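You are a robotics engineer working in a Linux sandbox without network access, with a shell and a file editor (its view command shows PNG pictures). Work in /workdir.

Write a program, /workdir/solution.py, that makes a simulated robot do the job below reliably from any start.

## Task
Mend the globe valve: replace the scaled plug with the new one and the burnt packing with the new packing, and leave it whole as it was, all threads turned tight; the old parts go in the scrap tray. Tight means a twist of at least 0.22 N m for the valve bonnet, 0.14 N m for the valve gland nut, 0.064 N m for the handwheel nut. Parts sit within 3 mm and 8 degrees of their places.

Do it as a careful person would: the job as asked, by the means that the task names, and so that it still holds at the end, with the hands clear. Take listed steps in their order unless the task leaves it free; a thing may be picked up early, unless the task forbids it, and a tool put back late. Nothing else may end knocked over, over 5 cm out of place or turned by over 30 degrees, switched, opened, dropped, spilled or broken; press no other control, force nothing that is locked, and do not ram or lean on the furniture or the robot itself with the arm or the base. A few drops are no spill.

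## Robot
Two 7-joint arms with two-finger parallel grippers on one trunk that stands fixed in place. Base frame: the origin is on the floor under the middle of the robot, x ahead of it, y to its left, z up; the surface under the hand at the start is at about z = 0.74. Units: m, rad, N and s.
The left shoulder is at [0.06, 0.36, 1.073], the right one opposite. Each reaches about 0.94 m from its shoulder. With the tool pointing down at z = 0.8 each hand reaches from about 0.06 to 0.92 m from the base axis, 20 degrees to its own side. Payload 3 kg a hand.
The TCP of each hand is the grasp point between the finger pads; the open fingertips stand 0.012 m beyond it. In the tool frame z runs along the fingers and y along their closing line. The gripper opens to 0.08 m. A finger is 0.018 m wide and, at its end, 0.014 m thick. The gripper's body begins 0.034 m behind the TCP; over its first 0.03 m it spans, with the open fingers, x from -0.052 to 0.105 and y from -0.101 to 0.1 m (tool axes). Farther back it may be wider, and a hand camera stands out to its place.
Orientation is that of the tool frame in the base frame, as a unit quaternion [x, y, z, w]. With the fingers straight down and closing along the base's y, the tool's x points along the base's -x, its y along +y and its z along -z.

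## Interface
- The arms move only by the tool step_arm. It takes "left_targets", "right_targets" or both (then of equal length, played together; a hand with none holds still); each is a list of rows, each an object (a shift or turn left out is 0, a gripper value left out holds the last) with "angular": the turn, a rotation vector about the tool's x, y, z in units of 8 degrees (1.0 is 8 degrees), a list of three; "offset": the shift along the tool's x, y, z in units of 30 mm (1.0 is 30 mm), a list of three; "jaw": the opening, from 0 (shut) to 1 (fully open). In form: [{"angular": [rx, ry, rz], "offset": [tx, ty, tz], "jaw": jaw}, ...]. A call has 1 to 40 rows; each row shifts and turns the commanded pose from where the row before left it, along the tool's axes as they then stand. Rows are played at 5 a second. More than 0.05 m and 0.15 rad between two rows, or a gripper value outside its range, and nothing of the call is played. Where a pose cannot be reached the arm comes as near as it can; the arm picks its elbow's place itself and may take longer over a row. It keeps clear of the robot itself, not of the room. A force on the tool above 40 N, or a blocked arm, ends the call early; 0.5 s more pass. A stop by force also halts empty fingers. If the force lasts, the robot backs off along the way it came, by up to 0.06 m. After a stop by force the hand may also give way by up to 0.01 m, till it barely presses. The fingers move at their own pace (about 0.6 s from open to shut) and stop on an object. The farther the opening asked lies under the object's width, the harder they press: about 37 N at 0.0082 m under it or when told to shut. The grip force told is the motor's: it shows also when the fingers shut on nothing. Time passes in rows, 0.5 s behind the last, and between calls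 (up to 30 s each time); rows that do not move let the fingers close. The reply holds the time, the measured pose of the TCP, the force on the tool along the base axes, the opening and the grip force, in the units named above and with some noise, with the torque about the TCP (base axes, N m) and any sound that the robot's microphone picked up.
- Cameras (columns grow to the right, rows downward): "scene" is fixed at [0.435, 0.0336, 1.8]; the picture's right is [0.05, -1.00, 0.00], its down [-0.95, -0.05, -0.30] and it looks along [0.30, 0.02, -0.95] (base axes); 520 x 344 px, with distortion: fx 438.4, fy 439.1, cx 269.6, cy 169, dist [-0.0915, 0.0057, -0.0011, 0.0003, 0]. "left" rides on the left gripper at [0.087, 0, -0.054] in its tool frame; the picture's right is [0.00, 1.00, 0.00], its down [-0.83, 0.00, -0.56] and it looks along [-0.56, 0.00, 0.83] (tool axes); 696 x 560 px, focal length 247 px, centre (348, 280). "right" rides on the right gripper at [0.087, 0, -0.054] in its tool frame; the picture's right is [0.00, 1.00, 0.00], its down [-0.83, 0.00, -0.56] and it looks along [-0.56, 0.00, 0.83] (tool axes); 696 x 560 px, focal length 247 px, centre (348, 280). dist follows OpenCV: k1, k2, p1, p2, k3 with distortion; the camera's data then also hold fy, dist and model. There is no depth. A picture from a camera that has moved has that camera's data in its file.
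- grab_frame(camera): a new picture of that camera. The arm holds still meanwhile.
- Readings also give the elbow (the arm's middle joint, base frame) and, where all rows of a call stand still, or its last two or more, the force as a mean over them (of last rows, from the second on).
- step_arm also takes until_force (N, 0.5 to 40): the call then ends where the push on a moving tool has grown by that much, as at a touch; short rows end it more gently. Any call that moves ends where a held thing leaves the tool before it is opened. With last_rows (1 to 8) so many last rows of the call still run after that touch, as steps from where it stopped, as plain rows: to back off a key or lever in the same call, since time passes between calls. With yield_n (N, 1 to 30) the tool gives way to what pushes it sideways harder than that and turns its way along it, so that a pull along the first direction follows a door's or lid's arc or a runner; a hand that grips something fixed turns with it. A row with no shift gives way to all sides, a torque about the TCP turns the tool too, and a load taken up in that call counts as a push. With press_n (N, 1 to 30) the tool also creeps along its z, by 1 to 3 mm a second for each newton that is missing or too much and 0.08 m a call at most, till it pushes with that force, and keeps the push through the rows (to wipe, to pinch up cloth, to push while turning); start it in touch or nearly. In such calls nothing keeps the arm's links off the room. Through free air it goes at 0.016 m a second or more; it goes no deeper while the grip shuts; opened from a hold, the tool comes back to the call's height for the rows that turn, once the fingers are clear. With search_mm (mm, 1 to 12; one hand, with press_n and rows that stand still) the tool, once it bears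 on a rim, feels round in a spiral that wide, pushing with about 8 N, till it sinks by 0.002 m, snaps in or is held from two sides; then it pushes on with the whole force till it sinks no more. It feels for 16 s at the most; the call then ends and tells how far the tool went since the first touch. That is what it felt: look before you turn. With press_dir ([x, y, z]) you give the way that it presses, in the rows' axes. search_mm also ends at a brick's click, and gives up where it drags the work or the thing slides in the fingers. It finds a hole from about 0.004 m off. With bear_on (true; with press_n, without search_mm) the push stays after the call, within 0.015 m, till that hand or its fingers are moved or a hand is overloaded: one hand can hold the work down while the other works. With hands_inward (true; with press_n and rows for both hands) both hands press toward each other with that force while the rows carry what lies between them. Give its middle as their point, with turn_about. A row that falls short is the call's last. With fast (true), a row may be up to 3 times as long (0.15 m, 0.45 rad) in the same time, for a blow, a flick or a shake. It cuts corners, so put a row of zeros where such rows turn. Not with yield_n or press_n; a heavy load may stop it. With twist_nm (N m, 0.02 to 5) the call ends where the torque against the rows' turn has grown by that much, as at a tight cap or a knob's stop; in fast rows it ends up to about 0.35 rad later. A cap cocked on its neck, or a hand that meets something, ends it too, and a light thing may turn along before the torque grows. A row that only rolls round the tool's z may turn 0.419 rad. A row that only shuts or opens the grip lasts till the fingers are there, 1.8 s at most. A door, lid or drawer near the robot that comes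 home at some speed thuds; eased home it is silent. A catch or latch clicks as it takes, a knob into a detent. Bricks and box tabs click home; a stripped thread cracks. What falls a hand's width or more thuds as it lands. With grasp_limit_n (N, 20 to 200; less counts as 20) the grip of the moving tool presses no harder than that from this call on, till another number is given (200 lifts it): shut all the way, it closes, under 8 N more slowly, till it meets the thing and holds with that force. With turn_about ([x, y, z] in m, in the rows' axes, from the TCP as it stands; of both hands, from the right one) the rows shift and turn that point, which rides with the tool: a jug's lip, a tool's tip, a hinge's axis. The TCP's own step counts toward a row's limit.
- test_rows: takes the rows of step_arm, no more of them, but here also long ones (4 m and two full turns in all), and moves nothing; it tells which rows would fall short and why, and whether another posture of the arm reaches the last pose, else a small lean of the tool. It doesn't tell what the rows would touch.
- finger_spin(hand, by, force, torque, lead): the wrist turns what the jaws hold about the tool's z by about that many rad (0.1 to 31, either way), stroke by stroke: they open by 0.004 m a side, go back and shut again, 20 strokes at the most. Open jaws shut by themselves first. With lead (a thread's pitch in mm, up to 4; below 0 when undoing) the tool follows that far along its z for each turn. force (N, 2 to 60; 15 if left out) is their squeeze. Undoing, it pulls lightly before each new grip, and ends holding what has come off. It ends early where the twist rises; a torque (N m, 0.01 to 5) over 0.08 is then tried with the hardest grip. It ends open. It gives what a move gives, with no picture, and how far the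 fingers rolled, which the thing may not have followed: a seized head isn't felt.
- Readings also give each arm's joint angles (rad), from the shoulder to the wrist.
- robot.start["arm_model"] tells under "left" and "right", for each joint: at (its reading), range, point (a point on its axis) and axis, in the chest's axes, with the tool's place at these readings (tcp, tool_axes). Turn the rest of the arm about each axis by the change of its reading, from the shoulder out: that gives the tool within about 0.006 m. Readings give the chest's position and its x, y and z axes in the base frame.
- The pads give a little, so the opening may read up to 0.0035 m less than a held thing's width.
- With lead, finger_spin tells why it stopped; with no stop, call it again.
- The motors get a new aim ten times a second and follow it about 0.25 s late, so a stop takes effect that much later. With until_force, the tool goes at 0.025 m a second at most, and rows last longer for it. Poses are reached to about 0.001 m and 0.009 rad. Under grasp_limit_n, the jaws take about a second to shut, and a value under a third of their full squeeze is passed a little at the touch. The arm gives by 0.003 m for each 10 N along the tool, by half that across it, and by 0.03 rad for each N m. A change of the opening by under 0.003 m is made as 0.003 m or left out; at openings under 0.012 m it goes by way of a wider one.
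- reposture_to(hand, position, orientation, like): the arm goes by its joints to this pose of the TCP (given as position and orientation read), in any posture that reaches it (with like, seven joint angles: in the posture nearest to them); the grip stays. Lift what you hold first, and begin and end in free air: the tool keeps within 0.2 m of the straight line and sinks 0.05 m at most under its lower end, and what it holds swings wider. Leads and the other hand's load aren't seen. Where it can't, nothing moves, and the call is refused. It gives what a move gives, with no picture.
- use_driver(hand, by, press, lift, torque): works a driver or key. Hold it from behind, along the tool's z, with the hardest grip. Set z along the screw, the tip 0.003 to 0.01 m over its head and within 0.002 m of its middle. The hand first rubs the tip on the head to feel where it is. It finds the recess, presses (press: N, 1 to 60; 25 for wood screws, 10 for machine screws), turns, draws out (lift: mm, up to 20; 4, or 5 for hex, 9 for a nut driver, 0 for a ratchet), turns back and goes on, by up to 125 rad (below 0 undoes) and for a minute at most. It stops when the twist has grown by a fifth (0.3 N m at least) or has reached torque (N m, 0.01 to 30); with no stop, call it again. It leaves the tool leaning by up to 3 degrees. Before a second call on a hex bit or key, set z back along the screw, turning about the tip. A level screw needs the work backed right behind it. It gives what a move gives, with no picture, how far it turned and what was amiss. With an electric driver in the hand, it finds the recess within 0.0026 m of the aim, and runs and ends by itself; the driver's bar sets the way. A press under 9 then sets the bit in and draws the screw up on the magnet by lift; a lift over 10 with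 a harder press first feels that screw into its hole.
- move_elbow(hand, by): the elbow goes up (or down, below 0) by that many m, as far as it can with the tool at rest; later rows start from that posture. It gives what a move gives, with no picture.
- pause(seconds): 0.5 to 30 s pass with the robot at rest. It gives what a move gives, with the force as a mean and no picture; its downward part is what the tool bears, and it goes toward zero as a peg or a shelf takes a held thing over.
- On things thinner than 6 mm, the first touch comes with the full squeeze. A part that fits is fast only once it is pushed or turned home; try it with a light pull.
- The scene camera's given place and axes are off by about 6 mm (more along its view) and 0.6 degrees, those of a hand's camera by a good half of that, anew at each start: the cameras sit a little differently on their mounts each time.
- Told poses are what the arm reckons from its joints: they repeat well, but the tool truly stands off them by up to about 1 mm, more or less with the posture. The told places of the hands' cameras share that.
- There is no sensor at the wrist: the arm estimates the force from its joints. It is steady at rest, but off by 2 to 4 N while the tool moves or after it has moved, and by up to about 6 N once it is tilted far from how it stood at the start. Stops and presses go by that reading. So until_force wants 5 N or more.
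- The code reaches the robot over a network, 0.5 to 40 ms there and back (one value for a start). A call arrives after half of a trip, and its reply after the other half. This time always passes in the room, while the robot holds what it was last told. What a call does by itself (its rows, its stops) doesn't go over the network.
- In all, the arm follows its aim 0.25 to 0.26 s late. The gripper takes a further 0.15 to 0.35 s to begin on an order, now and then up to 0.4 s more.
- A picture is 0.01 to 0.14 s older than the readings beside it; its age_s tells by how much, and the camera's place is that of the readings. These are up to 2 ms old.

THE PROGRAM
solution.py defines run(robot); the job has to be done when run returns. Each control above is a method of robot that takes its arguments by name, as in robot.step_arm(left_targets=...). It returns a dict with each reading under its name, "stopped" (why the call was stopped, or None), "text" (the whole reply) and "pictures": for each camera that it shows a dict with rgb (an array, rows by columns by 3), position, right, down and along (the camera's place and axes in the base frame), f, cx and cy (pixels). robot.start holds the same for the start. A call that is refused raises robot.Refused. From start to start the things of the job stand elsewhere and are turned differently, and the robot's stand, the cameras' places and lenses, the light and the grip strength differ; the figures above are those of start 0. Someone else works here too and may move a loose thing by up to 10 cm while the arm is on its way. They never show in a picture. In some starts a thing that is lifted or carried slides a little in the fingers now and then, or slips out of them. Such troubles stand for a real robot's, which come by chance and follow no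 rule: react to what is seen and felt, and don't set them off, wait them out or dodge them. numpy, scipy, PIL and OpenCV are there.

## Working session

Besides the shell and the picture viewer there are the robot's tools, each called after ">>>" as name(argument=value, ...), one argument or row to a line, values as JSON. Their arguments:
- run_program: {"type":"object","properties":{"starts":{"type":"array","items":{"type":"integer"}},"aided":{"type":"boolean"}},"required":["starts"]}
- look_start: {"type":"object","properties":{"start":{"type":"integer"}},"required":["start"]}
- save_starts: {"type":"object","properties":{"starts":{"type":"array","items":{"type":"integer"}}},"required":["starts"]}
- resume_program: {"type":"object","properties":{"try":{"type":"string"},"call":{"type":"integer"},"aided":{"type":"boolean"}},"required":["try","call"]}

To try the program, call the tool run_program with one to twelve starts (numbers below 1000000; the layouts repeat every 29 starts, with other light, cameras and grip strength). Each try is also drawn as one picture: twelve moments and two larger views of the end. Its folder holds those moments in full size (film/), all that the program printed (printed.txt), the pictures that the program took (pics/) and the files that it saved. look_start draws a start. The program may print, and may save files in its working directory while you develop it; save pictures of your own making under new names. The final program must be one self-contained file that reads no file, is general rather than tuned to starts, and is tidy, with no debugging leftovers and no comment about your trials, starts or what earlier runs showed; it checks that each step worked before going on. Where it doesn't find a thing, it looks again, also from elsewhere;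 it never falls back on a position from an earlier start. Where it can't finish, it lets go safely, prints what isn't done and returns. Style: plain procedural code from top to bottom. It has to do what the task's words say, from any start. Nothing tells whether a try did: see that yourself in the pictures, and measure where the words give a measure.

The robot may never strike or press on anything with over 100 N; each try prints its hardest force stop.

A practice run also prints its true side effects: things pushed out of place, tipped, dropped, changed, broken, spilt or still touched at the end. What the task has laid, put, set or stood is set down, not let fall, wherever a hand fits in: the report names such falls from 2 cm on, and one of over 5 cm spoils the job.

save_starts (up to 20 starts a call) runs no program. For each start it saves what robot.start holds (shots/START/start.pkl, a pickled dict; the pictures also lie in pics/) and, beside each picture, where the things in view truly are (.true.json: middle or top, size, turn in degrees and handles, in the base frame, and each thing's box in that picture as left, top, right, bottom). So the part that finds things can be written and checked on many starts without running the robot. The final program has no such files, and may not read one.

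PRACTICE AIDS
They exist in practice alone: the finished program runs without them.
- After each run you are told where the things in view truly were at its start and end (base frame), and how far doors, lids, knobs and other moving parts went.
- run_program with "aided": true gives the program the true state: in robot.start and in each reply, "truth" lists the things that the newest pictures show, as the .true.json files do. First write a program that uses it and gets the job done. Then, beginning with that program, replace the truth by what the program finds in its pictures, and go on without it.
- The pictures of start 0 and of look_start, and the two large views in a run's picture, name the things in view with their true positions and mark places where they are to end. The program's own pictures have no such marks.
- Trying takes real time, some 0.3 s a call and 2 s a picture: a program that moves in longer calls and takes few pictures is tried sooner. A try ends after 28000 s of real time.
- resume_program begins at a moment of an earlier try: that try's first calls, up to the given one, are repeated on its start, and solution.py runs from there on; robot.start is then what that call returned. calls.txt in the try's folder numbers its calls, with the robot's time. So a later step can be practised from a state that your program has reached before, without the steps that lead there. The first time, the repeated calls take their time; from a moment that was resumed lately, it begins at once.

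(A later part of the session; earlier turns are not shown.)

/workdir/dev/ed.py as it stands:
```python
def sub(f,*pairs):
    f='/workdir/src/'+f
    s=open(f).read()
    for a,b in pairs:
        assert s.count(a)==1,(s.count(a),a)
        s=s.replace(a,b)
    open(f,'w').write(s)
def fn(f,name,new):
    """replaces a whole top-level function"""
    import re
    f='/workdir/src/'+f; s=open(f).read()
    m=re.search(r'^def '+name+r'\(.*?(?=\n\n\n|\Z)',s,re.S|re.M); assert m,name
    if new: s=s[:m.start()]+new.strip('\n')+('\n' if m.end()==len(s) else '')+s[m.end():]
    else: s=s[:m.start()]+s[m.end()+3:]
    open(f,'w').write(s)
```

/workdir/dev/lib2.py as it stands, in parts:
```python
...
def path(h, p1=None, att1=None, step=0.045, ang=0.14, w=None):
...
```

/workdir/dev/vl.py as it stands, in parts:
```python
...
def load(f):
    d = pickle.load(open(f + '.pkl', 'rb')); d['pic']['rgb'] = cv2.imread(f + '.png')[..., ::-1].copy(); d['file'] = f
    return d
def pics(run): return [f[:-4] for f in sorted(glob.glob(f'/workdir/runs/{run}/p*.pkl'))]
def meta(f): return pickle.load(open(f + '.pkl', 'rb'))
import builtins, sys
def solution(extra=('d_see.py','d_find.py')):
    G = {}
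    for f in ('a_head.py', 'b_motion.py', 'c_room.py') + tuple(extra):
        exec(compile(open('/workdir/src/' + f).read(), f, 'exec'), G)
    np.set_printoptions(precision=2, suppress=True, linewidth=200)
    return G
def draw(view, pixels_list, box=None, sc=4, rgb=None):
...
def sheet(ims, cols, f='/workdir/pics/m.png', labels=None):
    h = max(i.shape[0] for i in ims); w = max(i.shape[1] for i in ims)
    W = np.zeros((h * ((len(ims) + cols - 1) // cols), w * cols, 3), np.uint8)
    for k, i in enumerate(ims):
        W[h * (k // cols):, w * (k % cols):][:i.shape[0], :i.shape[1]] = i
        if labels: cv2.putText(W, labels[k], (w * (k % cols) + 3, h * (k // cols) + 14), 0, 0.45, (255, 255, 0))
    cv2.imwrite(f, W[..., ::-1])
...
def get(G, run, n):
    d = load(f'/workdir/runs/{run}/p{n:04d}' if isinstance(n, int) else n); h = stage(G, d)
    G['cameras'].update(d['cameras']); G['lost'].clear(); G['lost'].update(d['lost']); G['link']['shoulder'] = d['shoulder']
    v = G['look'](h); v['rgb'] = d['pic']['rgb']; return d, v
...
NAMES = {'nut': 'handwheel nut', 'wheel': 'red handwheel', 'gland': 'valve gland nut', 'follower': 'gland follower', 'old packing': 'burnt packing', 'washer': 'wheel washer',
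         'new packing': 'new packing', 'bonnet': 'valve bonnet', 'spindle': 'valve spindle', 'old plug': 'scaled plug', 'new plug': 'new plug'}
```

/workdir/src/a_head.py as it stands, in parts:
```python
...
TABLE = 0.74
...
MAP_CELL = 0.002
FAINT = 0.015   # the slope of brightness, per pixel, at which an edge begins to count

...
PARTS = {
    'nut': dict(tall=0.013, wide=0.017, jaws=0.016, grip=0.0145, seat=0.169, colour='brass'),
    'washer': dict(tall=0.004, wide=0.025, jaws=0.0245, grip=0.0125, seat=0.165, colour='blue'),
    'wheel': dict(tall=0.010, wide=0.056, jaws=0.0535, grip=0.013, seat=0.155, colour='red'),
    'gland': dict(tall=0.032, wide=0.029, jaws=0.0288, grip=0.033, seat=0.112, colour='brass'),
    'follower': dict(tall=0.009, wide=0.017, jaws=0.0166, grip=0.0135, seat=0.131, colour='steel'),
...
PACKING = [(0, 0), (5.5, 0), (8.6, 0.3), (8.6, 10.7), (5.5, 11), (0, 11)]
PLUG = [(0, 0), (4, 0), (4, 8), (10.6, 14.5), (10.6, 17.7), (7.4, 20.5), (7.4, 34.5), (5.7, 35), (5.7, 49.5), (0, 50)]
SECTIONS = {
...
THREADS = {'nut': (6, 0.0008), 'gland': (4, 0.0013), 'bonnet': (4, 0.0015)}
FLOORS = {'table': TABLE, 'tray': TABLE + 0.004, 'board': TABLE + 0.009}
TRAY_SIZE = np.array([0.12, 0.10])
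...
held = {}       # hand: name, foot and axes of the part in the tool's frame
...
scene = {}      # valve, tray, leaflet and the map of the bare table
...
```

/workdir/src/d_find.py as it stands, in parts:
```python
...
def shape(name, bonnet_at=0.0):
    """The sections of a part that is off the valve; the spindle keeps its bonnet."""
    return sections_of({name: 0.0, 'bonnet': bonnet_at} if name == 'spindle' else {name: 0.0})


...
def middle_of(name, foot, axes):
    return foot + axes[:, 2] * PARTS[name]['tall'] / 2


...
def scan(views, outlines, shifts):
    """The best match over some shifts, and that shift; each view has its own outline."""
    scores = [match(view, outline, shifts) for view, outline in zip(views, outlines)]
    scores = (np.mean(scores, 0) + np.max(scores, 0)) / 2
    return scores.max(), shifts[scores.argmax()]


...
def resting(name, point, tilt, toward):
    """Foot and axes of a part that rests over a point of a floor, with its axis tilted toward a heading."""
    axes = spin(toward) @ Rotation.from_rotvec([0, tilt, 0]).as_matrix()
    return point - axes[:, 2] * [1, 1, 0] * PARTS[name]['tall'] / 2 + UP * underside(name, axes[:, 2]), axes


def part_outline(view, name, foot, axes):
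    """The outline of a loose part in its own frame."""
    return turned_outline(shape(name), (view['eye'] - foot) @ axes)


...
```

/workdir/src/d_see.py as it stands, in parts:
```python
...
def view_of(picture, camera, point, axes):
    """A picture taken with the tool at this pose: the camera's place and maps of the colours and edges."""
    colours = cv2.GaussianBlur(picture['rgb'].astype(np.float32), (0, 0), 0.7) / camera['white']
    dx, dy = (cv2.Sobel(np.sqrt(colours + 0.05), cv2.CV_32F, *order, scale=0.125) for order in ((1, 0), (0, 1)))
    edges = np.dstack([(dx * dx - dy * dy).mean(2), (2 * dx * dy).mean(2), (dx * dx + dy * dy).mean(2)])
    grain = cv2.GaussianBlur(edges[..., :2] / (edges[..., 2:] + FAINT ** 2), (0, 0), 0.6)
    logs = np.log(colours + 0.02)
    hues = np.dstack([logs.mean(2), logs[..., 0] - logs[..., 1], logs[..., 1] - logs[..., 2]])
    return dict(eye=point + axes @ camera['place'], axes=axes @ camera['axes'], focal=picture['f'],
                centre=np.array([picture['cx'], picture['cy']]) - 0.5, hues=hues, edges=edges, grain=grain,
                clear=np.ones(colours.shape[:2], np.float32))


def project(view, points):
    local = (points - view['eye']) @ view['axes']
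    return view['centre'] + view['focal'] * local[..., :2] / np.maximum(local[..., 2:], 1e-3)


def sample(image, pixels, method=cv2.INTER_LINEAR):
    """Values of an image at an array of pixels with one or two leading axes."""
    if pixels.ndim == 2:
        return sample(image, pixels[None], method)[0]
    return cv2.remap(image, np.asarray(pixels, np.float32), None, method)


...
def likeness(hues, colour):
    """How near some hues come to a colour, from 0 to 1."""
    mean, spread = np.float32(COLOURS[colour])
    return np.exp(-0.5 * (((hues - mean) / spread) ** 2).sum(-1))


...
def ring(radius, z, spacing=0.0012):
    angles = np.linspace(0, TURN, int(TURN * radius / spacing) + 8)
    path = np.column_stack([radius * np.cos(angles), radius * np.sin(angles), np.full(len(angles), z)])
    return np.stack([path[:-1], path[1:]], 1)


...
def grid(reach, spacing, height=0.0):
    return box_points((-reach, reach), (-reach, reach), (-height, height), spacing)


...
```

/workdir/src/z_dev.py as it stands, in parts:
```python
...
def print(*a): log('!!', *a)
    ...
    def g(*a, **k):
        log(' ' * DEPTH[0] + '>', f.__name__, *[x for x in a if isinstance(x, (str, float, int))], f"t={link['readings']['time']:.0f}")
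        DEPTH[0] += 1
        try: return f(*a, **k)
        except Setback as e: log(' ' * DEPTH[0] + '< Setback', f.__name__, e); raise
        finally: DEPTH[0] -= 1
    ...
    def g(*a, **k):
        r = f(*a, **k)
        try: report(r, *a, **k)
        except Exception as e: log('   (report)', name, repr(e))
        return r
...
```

```bash
cd /workdir; grep -n "err=\[-1.2  0.2  3.4\]" runs/035_*/log.txt; sed -n 355,404p runs/035_start18/log.txt | cut -c1-220; python - <<'E'
import sys; sys.path.insert(0,'dev')
import vl, cv2, numpy as np
ims=[];lab=[]
for n in (423,465,472,485,410,405):
    d=vl.load(f'/workdir/runs/035_start18/p{n:04d}'); ims.append(d['pic']['rgb'][::-1,::-1].copy()); lab.append(str(n))
vl.sheet(ims,3,labels=lab)
E
```

```text
runs/035_start12/log.txt:470:@g new plug [ 0.3  0.  47. ] err=[-1.2  0.2  3.4] tilt=0/1
@g new plug [ 0.4  0.  48. ] err=[-0.1  0.2 -0.5] tilt=0/0
@G new plug [ 0.2  0.  47.6] 0.2 err=[ 0.1  0.1 -0.1] tilt=0/0
   #342 [479] l step n=4  p=[0.8315 0.3055 0.9699] yaw=-4 t=0 d=[ 0.4 -0.1 -0.1] F=[0.0, -0.6, -0.9] Mz=0.02 w=0.0108 q3=0.4 q7=0.1
   #344 [482] l step n=10  p=[ 0.5641 -0.0293  0.9706] yaw=-38 t=0 d=[-0.   0.9  0.6] F=[-0.7, -0.3, -0.5] Mz=-0.06 w=0.0108 q3=0.8 q7=0.3
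   #345 [483] l step n=4  p=[ 0.5644 -0.0299  0.8055] yaw=-38 t=0 d=[ 0.3  0.3 -0.1] F=[0.8, -0.9, -0.8] Mz=-0.02 w=0.0108 q3=0.6 q7=0.4
   #346 [486] l step n=13 {'until_force': 6} p=[ 0.5645 -0.0303  0.7879] yaw=-38 t=0 d=[ 0.4 -0.1  8.3] F=[-1.3, -0.8, 0.0] Mz=0.0 w=0.0108 q3=0.6 q7=0.4
        | stopped in row 11 (left hand): touch
   #347 [487] l step n=1  p=[ 0.5644 -0.0303  0.7878] yaw=-38 t=0 d=[ 0.3 -0.1 -0.1] F=[-1.3, -0.8, -0.3] Mz=0.0 w=0.029 q3=0.6 q7=0.4
   #348 [488] l step n=1  p=[ 0.5646 -0.0298  0.8379] yaw=-38 t=0 d=[ 0.5  0.4 -0.2] F=[1.1, -1.0, -0.5] Mz=-0.06 w=0.029 q3=0.6 q7=0.3
   #350 pic left
@L new plug True [0.68] err=[-0.6 -1.4 -0. ] tilt=0/0 0.74
  #351 [492] l step n=3  p=[ 0.5645 -0.0301  0.9697] yaw=-38 t=0 d=[ 0.4  0.1 -0.3] F=[-1.2, -1.0, -1.4] Mz=-0.14 w=0.029 q3=0.7 q7=0.2
  #352 [493] l step n=1  p=[ 0.5638 -0.031   1.0306] yaw=-38 t=0 d=[-0.3 -0.8  0.6] F=[-0.2, -1.5, -0.5] Mz=-0.06 w=0.029 q3=0.8 q7=0.2
  #354 [493] l step n=1  p=[ 0.5646 -0.0295  1.0502] yaw=-38 t=0 d=[0.5 0.7 0.2] F=[-0.7, -1.8, -1.8] Mz=-0.05 w=0.029 q3=0.8 q7=0.2
  #355 [495] l repo n=0  p=[ 0.5643 -0.0304  1.0498] yaw=-38 t=0 d=[ 0.2 -0.2 -0.2] F=[0.5, -0.6, -0.9] Mz=-0.13 w=0.029 q3=-0.0 q7=-0.0
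  #357 [498] l step n=8  p=[0.4195 0.4    1.1031] yaw=0 t=0 d=[-0.6  0.   0.2] F=[0.5, -1.0, -0.8] Mz=0.03 w=0.029 q3=-0.3 q7=0.1
 > pick_up right new plug 0.5789032837774459 0.0 t=498
   #360 [500] r step n=7  p=[ 0.5645 -0.032   0.9703] yaw=33 t=0 d=[ 0.1 -1.6  0.3] F=[-1.5, -0.1, 0.4] Mz=0.02 w=0.0292 q3=-0.1 q7=-0.0
   #361 [502] r step n=3  p=[ 0.5633 -0.0303  0.8367] yaw=33 t=0 d=[-1.1  0.1 -0.3] F=[1.0, -2.1, -0.7] Mz=0.01 w=0.0292 q3=-0.1 q7=-0.1
   #363 pic right
@L new plug True [0.67] err=[-0.8 -0.8 -0. ] tilt=0/0 0.74
   #364 [504] r step n=1  p=[ 0.5634 -0.0293  0.8067] yaw=33 t=0 d=[-0.8  0.5 -0.3] F=[-0.1, -0.1, 0.8] Mz=0.04 w=0.0292 q3=-0.1 q7=-0.1
   #365 [506] r step n=5 {'until_force': 6} p=[ 0.5636 -0.0294  0.7868] yaw=33 t=0 d=[-0.6  0.4 -0.2] F=[-0.6, -0.3, 0.4] Mz=0.09 w=0.0292 q3=-0.1 q7=-0.1
   #366 [507] r step n=1  p=[ 0.5637 -0.0294  0.7868] yaw=33 t=0 d=[-0.5  0.4 -0.2] F=[-0.5, -0.4, 0.3] Mz=0.08 w=0.011 q3=-0.1 q7=-0.1
   #367 [508] r step n=1  p=[ 0.5638 -0.0293  0.8165] yaw=33 t=0 d=[-0.4  0.5 -0.5] F=[-1.4, -0.7, -2.3] Mz=0.02 w=0.011 q3=-0.1 q7=-0.1
> lower_onto right 0.048 0.082 0.38080287367891147 t=508
  #368 [509] r step n=4  p=[ 0.5638 -0.0301  0.9698] yaw=33 t=0 d=[-0.4 -0.3 -0.2] F=[-1.6, -0.1, -0.2] Mz=0.04 w=0.0 q3=-0.1 q7=-0.0
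       | heard: thud
       | stopped in row 4 (right hand): the held thing left the tool; the commanded pose is now the measured one
 < Setback lower_onto the new plug slipped in the fingers
!! Setback while trying to fit the new plug: the new plug slipped in the fingers.
> make_safe t=509
  #369 [510] r step n=1  p=[ 0.5637 -0.0298  0.9696] yaw=33 t=0 d=[-0.1  0.3 -0.2] F=[-1.4, 0.1, -0.1] Mz=0.04 w=0.0179 q3=-0.1 q7=-0.0
 > release_wheel t=510
> search new plug t=510
  #371 [512] r step n=1  p=[ 0.547  -0.0414  0.9696] yaw=33 t=0 d=[-0.1 -0.3 -0.4] F=[1.1, -0.3, -0.5] Mz=0.04 w=0.08 q3=-0.1 q7=-0.0
  #372 [513] r step n=3  p=[ 0.5472 -0.0413  0.82  ] yaw=33 t=0 d=[ 0.1 -0.2  0. ] F=[0.6, -0.8, 0.1] Mz=0.02 w=0.08 q3=-0.1 q7=-0.0
  #374 pic right
@L new plug False [0.0, 0.29, 0.27, 0.23, 0.06]
  #375 [517] r step n=3  p=[ 0.5472 -0.041   0.9695] yaw=33 t=0 d=[ 0.1  0.1 -0.5] F=[0.3, 0.6, -1.1] Mz=0.0 w=0.08 q3=-0.1 q7=-0.0
  #376 [518] r step n=1  p=[ 0.5472 -0.0406  1.0303] yaw=33 t=0 d=[0.1 0.5 0.3] F=[-1.3, -0.6, -0.6] Mz=0.06 w=0.08 q3=-0.1 q7=-0.0
  #378 [520] r step n=7  p=[ 0.4207 -0.3986  1.1037] yaw=0 t=0 d=[0.6 1.4 0.8] F=[-0.2, -0.7, -1.2] Mz=-0.03 w=0.08 q3=-0.3 q7=0.1
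  #380 [522] l step n=5  p=[0.5841 0.2299 0.99  ] yaw=0 t=0 d=[0.  0.1 0. ] F=[-1.3, -0.7, 0.0] Mz=-0.17 w=0.08 q3=-0.2 q7=0.2
  #382 pic left
  #384 [524] l step n=4  p=[0.7637 0.2595 0.9897] yaw=0 t=0 d=[-0.4 -0.3 -0.3] F=[-0.1, -1.8, 0.7] Mz=0.01 w=0.08 q3=-0.2 q7=0.1
  #386 pic left
  #388 [527] l step n=4  p=[0.7335 0.0497 0.9893] yaw=0 t=0 d=[-0.6 -0.1 -0.7] F=[-0.9, 0.9, -1.1] Mz=-0.11 w=0.08 q3=-0.2 q7=0.4
  #390 pic left
  #392 [530] l step n=4  p=[ 0.5334 -0.0202  0.9906] yaw=0 t=0 d=[-0.7 -0.   0.6] F=[0.1, -0.9, -0.4] Mz=-0.04 w=0.08 q3=-0.1 q7=0.7
  #394 pic left
```

View /workdir/pics/m.png

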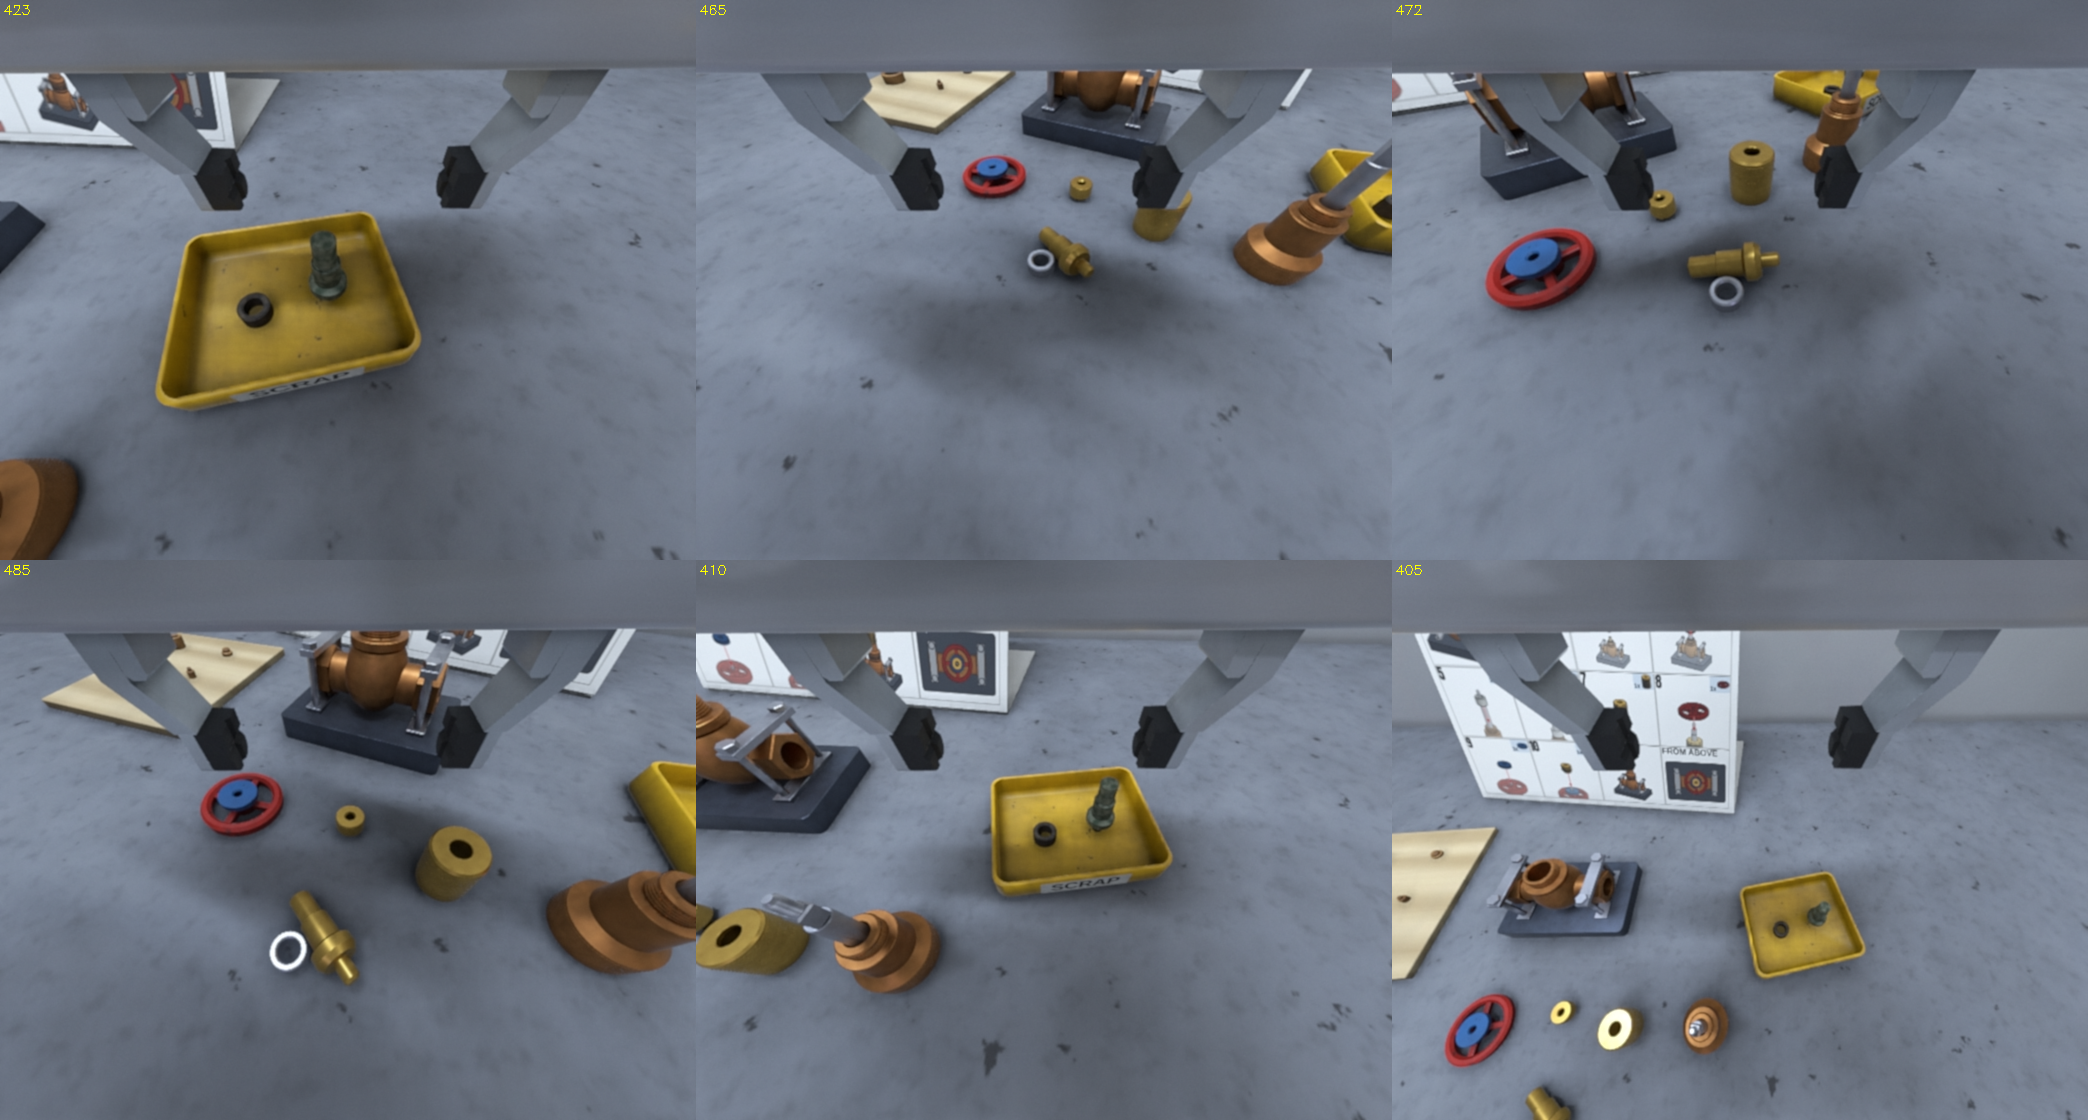

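```bash
cd /workdir; cat > dev/t7.py <<'E'
import sys; sys.path.insert(0,'/workdir/dev')
import vl, numpy as np, cv2
G=vl.solution(); globals().update({k:v for k,v in G.items() if not k.startswith('__')})
ims=[];lab=[]
for run,n,name in [('035_start18',472,'new plug'),('035_start18',485,'new plug'),('035_start18',363,'new plug')]:
    d,v=vl.get(G,run,n); t=d['known'][vl.NAMES[name]]; print(t)
    c=np.array(t['centre']); best=[]
    for tw in np.radians(np.arange(0,360,2)) if t['tilt']>5 else [0]:
        foot,axes=resting(name,np.array([*c[:2],TABLE]),np.radians(t['tilt']),tw)
        O=part_outline(v,name,foot,axes)@axes.T+foot
        s,sh=scan([v],[O],grid(0.002,0.0005)); best.append((s,tw,O+sh,sh))
    s,tw,O,sh=max(best,key=lambda b:b[0]); print(s,np.degrees(tw),sh*1000)
    P=project(v,O); ims+=[vl.draw(v,[P[:0]],[*(P.reshape(-1,2).min(0)-8).astype(int),*(P.reshape(-1,2).max(0)+8).astype(int)],6),vl.draw(v,[P],None,6)]
vl.sheet(ims,2)
E
python dev/t7.py
```

```text
{'name': 'new plug', 'centre': [0.597, -0.113, 0.75], 'size': [0.021, 0.021, 0.05], 'yaw': 145.0, 'tilt': 98, 'foot_top_z': [0.732, 0.767]}
0.30041396958530264 58.00000000000001 [ 0.  -0.5  0. ]
{'name': 'new plug', 'centre': [0.597, -0.113, 0.75], 'size': [0.021, 0.021, 0.05], 'yaw': 145.0, 'tilt': 98, 'foot_top_z': [0.732, 0.767]}
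0.3531017556536297 59.99999999999999 [ 0.  -0.5  0. ]
{'name': 'new plug', 'centre': [0.565, -0.029, 0.765], 'size': [0.021, 0.021, 0.05], 'yaw': -134.0, 'tilt': 0, 'foot_top_z': [0.74, 0.79]}
0.678626679724666 0.0 [-1. -1.  0.]
```

View /workdir/pics/m.png

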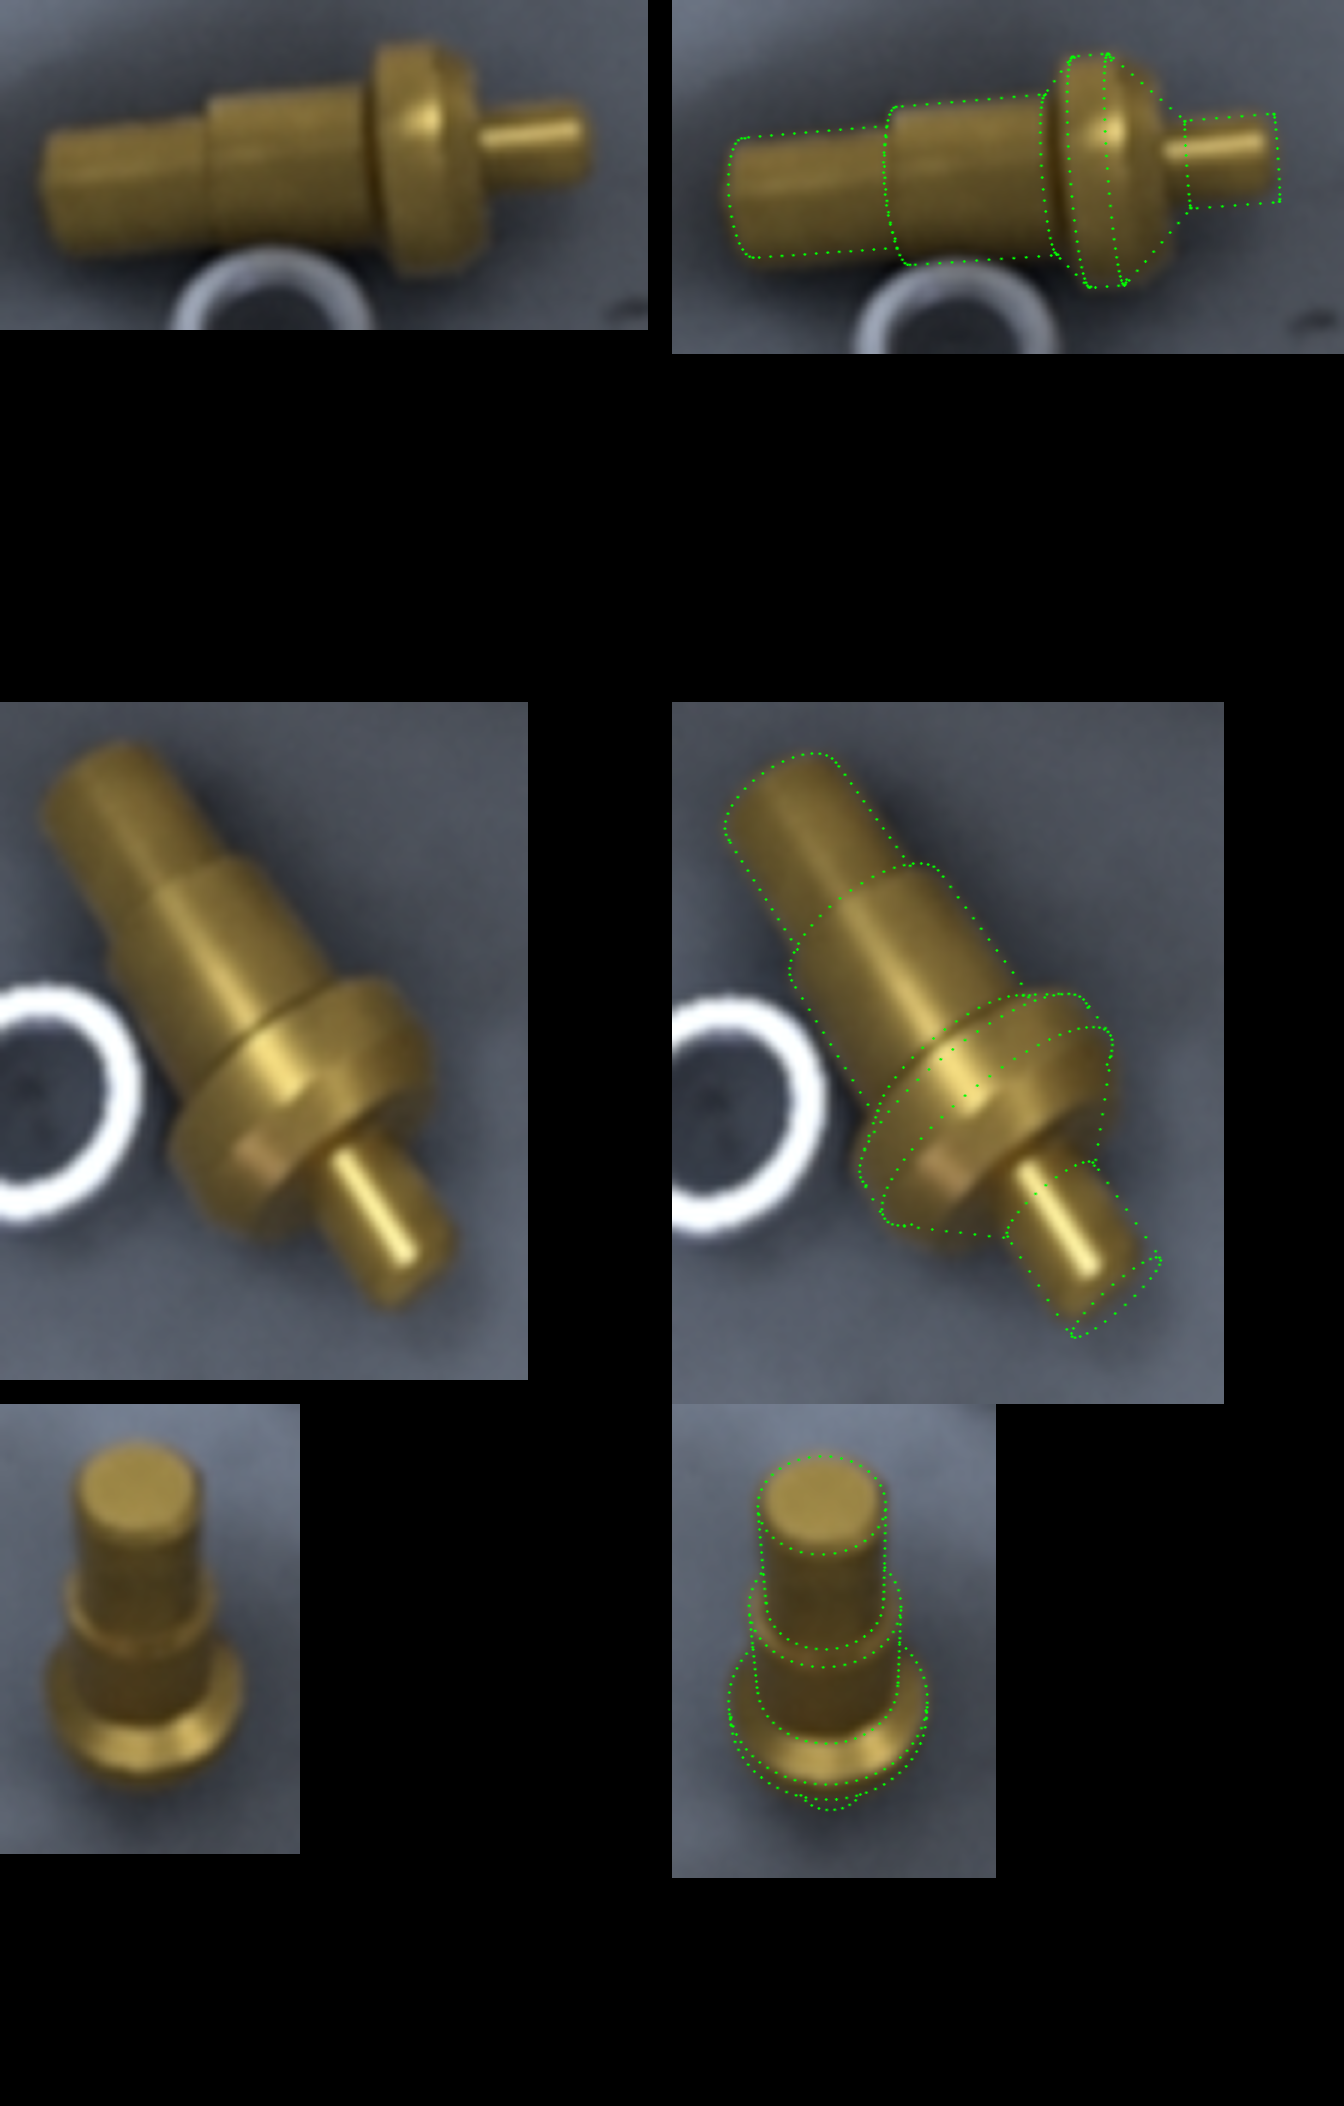

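```bash
cd /workdir; cp -r src src_035; python - <<'E'
import sys; sys.path.insert(0,'dev')
from ed import *
sub('a_head.py',
("PLUG = [(0, 0), (4, 0), (4, 8), (10.6, 14.5), (10.6, 17.7), (7.4, 20.5), (7.4, 34.5), (5.7, 35), (5.7, 49.5), (0, 50)]",
 "PLUG = [(0, 0), (3.8, 0.6), (3.8, 10), (7.8, 10.3), (10.6, 14), (10.6, 18), (7.4, 20.3), (7.4, 34.5), (5.7, 35),\n        (5.7, 49.5), (0, 50)]"),
("FLOORS = {'table': TABLE, 'tray': TABLE + 0.004, 'board': TABLE + 0.009}",
 "FLOORS = {'table': TABLE, 'tray': TABLE + 0.004, 'board': TABLE + 0.009, 'base': TABLE + 0.018}\nBASE_SIZE = np.array([0.09, 0.14])"))
sub('d_see.py',
("""    dx, dy = (cv2.Sobel(np.sqrt(colours + 0.05), cv2.CV_32F, *order, scale=0.125) for order in ((1, 0), (0, 1)))
""","""    tones = np.sqrt(colours + 0.05)
    vivid = tones + CHROMA * (tones - tones.mean(2, keepdims=True))
    dx, dy = (cv2.Sobel(vivid, cv2.CV_32F, *order, scale=0.125) for order in ((1, 0), (0, 1)))
"""))
sub('a_head.py',("FAINT = 0.015 ","CHROMA = 2.0    # how much more a change of hue counts toward an edge than one of brightness\nFAINT = 0.015 "))
fn('d_find.py','tint','''
def tint(view, colour, sections, foot, axes):
    """How much of a colour there is inside the silhouette of a turned shape, and how much just outside."""
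    inside = np.zeros(view['clear'].shape, np.uint8)
    for section in sections:
        rims = [project(view, ring(radius, z, 0.004)[:, 0] @ axes.T + foot) for radius, z in section]
        for pair in zip(rims, rims[1:]):
            cv2.fillConvexPoly(inside, cv2.convexHull(np.vstack(pair).clip(-3000, 3000).round().astype(np.int32)), 1)
    outside = cv2.dilate(inside, np.ones((11, 11))) - cv2.dilate(inside, np.ones((5, 5)))
    return [likeness(view['hues'][region * view['clear'] > 0], colour).sum() / max((region * view['clear']).sum(), 9)
            for region in (inside, outside)]
''')
E
cat > dev/t8.py <<'E'
# edge score and colour contrast of true poses, for all close views
import sys; sys.path.insert(0,'/workdir/dev')
import vl, numpy as np, cv2, glob, pickle
G=vl.solution(); globals().update({k:v for k,v in G.items() if not k.startswith('__')})
out={}
for run in sys.argv[1:]:
  for f in vl.pics(run):
    m=vl.meta(f)
    if not any(t in m['tag'] for t in ('pick_up','look_at')) and not m['tag'].endswith('set_down'): continue
    vs=[]
    for c in (0,1,2,3.5):
        G['CHROMA']=c; d,v=vl.get(G,run,f); vs.append(v)
    for name in PARTS:
        t=d['known'].get(vl.NAMES[name])
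        if not t or name in ('bonnet','washer') or any(g['name']==name for g in held.values()): continue
        c=np.array(t['centre'])
        if c[2]>0.79 or np.linalg.norm((c-scene['valve'])[:2])<0.02 or np.linalg.norm(c-v['eye'])>0.2: continue
        if sample(v['clear'],project(v,c+grid(0.008,0.004))).mean()<0.8: continue
        best=[]
        for tw in np.radians(np.arange(0,360,4)) if 10<t['tilt']<170 else [0]:
            foot,axes=resting(name,c*[1,1,0],np.radians(t['tilt']),tw); foot=foot+c-middle_of(name,foot,axes)
            O=part_outline(v,name,foot,axes)@axes.T+foot
            s,sh=scan([vs[2]],[O],grid(0.002,0.0005)); best.append((s,foot+sh,axes,O+sh))
        s,foot,axes,O=max(best,key=lambda b:b[0])
        out.setdefault((name,10<t['tilt']<170),[]).append([scan([x],[O],grid(0.0005,0.0005))[0] for x in vs]+tint(v,PARTS[name]['colour'],shape(name),foot,axes))
for k,a in out.items():
    a=np.array(a); dlt=a[:,4]-a[:,5]; print(k,len(a),'min',a.min(0),'med',np.median(a,0),'outmax %.2f'%a[:,5].max(),'diff min %.2f p10 %.2f'%(dlt.min(),np.percentile(dlt,10)))
E
time python dev/t8.py 035_start12 035_start18 035_start20 035_start24
```

```text
('new plug', False) 17 min [0.59 0.67 0.7  0.71 0.43 0.  ] med [0.67 0.75 0.77 0.77 0.62 0.  ] outmax 0.00 diff min 0.43 p10 0.45
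('nut', False) 22 min [0.66 0.76 0.8  0.82 0.59 0.  ] med [0.77 0.85 0.88 0.9  0.65 0.  ] outmax 0.00 diff min 0.59 p10 0.61
('wheel', False) 19 min [0.71 0.76 0.78 0.8  0.38 0.  ] med [0.76 0.81 0.83 0.84 0.41 0.01] outmax 0.02 diff min 0.36 p10 0.39
('gland', False) 19 min [0.64 0.73 0.75 0.77 0.58 0.  ] med [0.77 0.88 0.91 0.93 0.65 0.  ] outmax 0.00 diff min 0.58 p10 0.62
('follower', False) 22 min [0.56 0.56 0.57 0.58 0.37 0.21] med [0.76 0.76 0.76 0.76 0.52 0.66] outmax 0.90 diff min -0.43 p10 -0.30
('old packing', False) 17 min [0.79 0.85 0.86 0.86 0.29 0.  ] med [0.83 0.87 0.88 0.89 0.36 0.  ] outmax 0.00 diff min 0.29 p10 0.33
('spindle', False) 14 min [0.55 0.61 0.63 0.64 0.47 0.  ] med [0.62 0.67 0.7  0.72 0.54 0.  ] outmax 0.03 diff min 0.46 p10 0.47
('old plug', False) 13 min [0.58 0.66 0.69 0.7  0.44 0.  ] med [0.61 0.68 0.71 0.73 0.54 0.  ] outmax 0.00 diff min 0.44 p10 0.47
('new packing', False) 9 min [0.54 0.52 0.5  0.49 0.21 0.  ] med [0.81 0.81 0.81 0.81 0.27 0.01] outmax 0.05 diff min 0.21 p10 0.21
('new plug', True) 5 min [0.37 0.4  0.4  0.4  0.54 0.  ] med [0.42 0.5  0.52 0.52 0.61 0.  ] outmax 0.05 diff min 0.53 p10 0.53
('new packing', True) 4 min [0.54 0.55 0.56 0.57 0.34 0.  ] med [0.6  0.6  0.61 0.61 0.4  0.03] outmax 0.08 diff min 0.29 p10 0.31
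real	0m28.582s
user	0m27.902s
sys	0m0.697s
```

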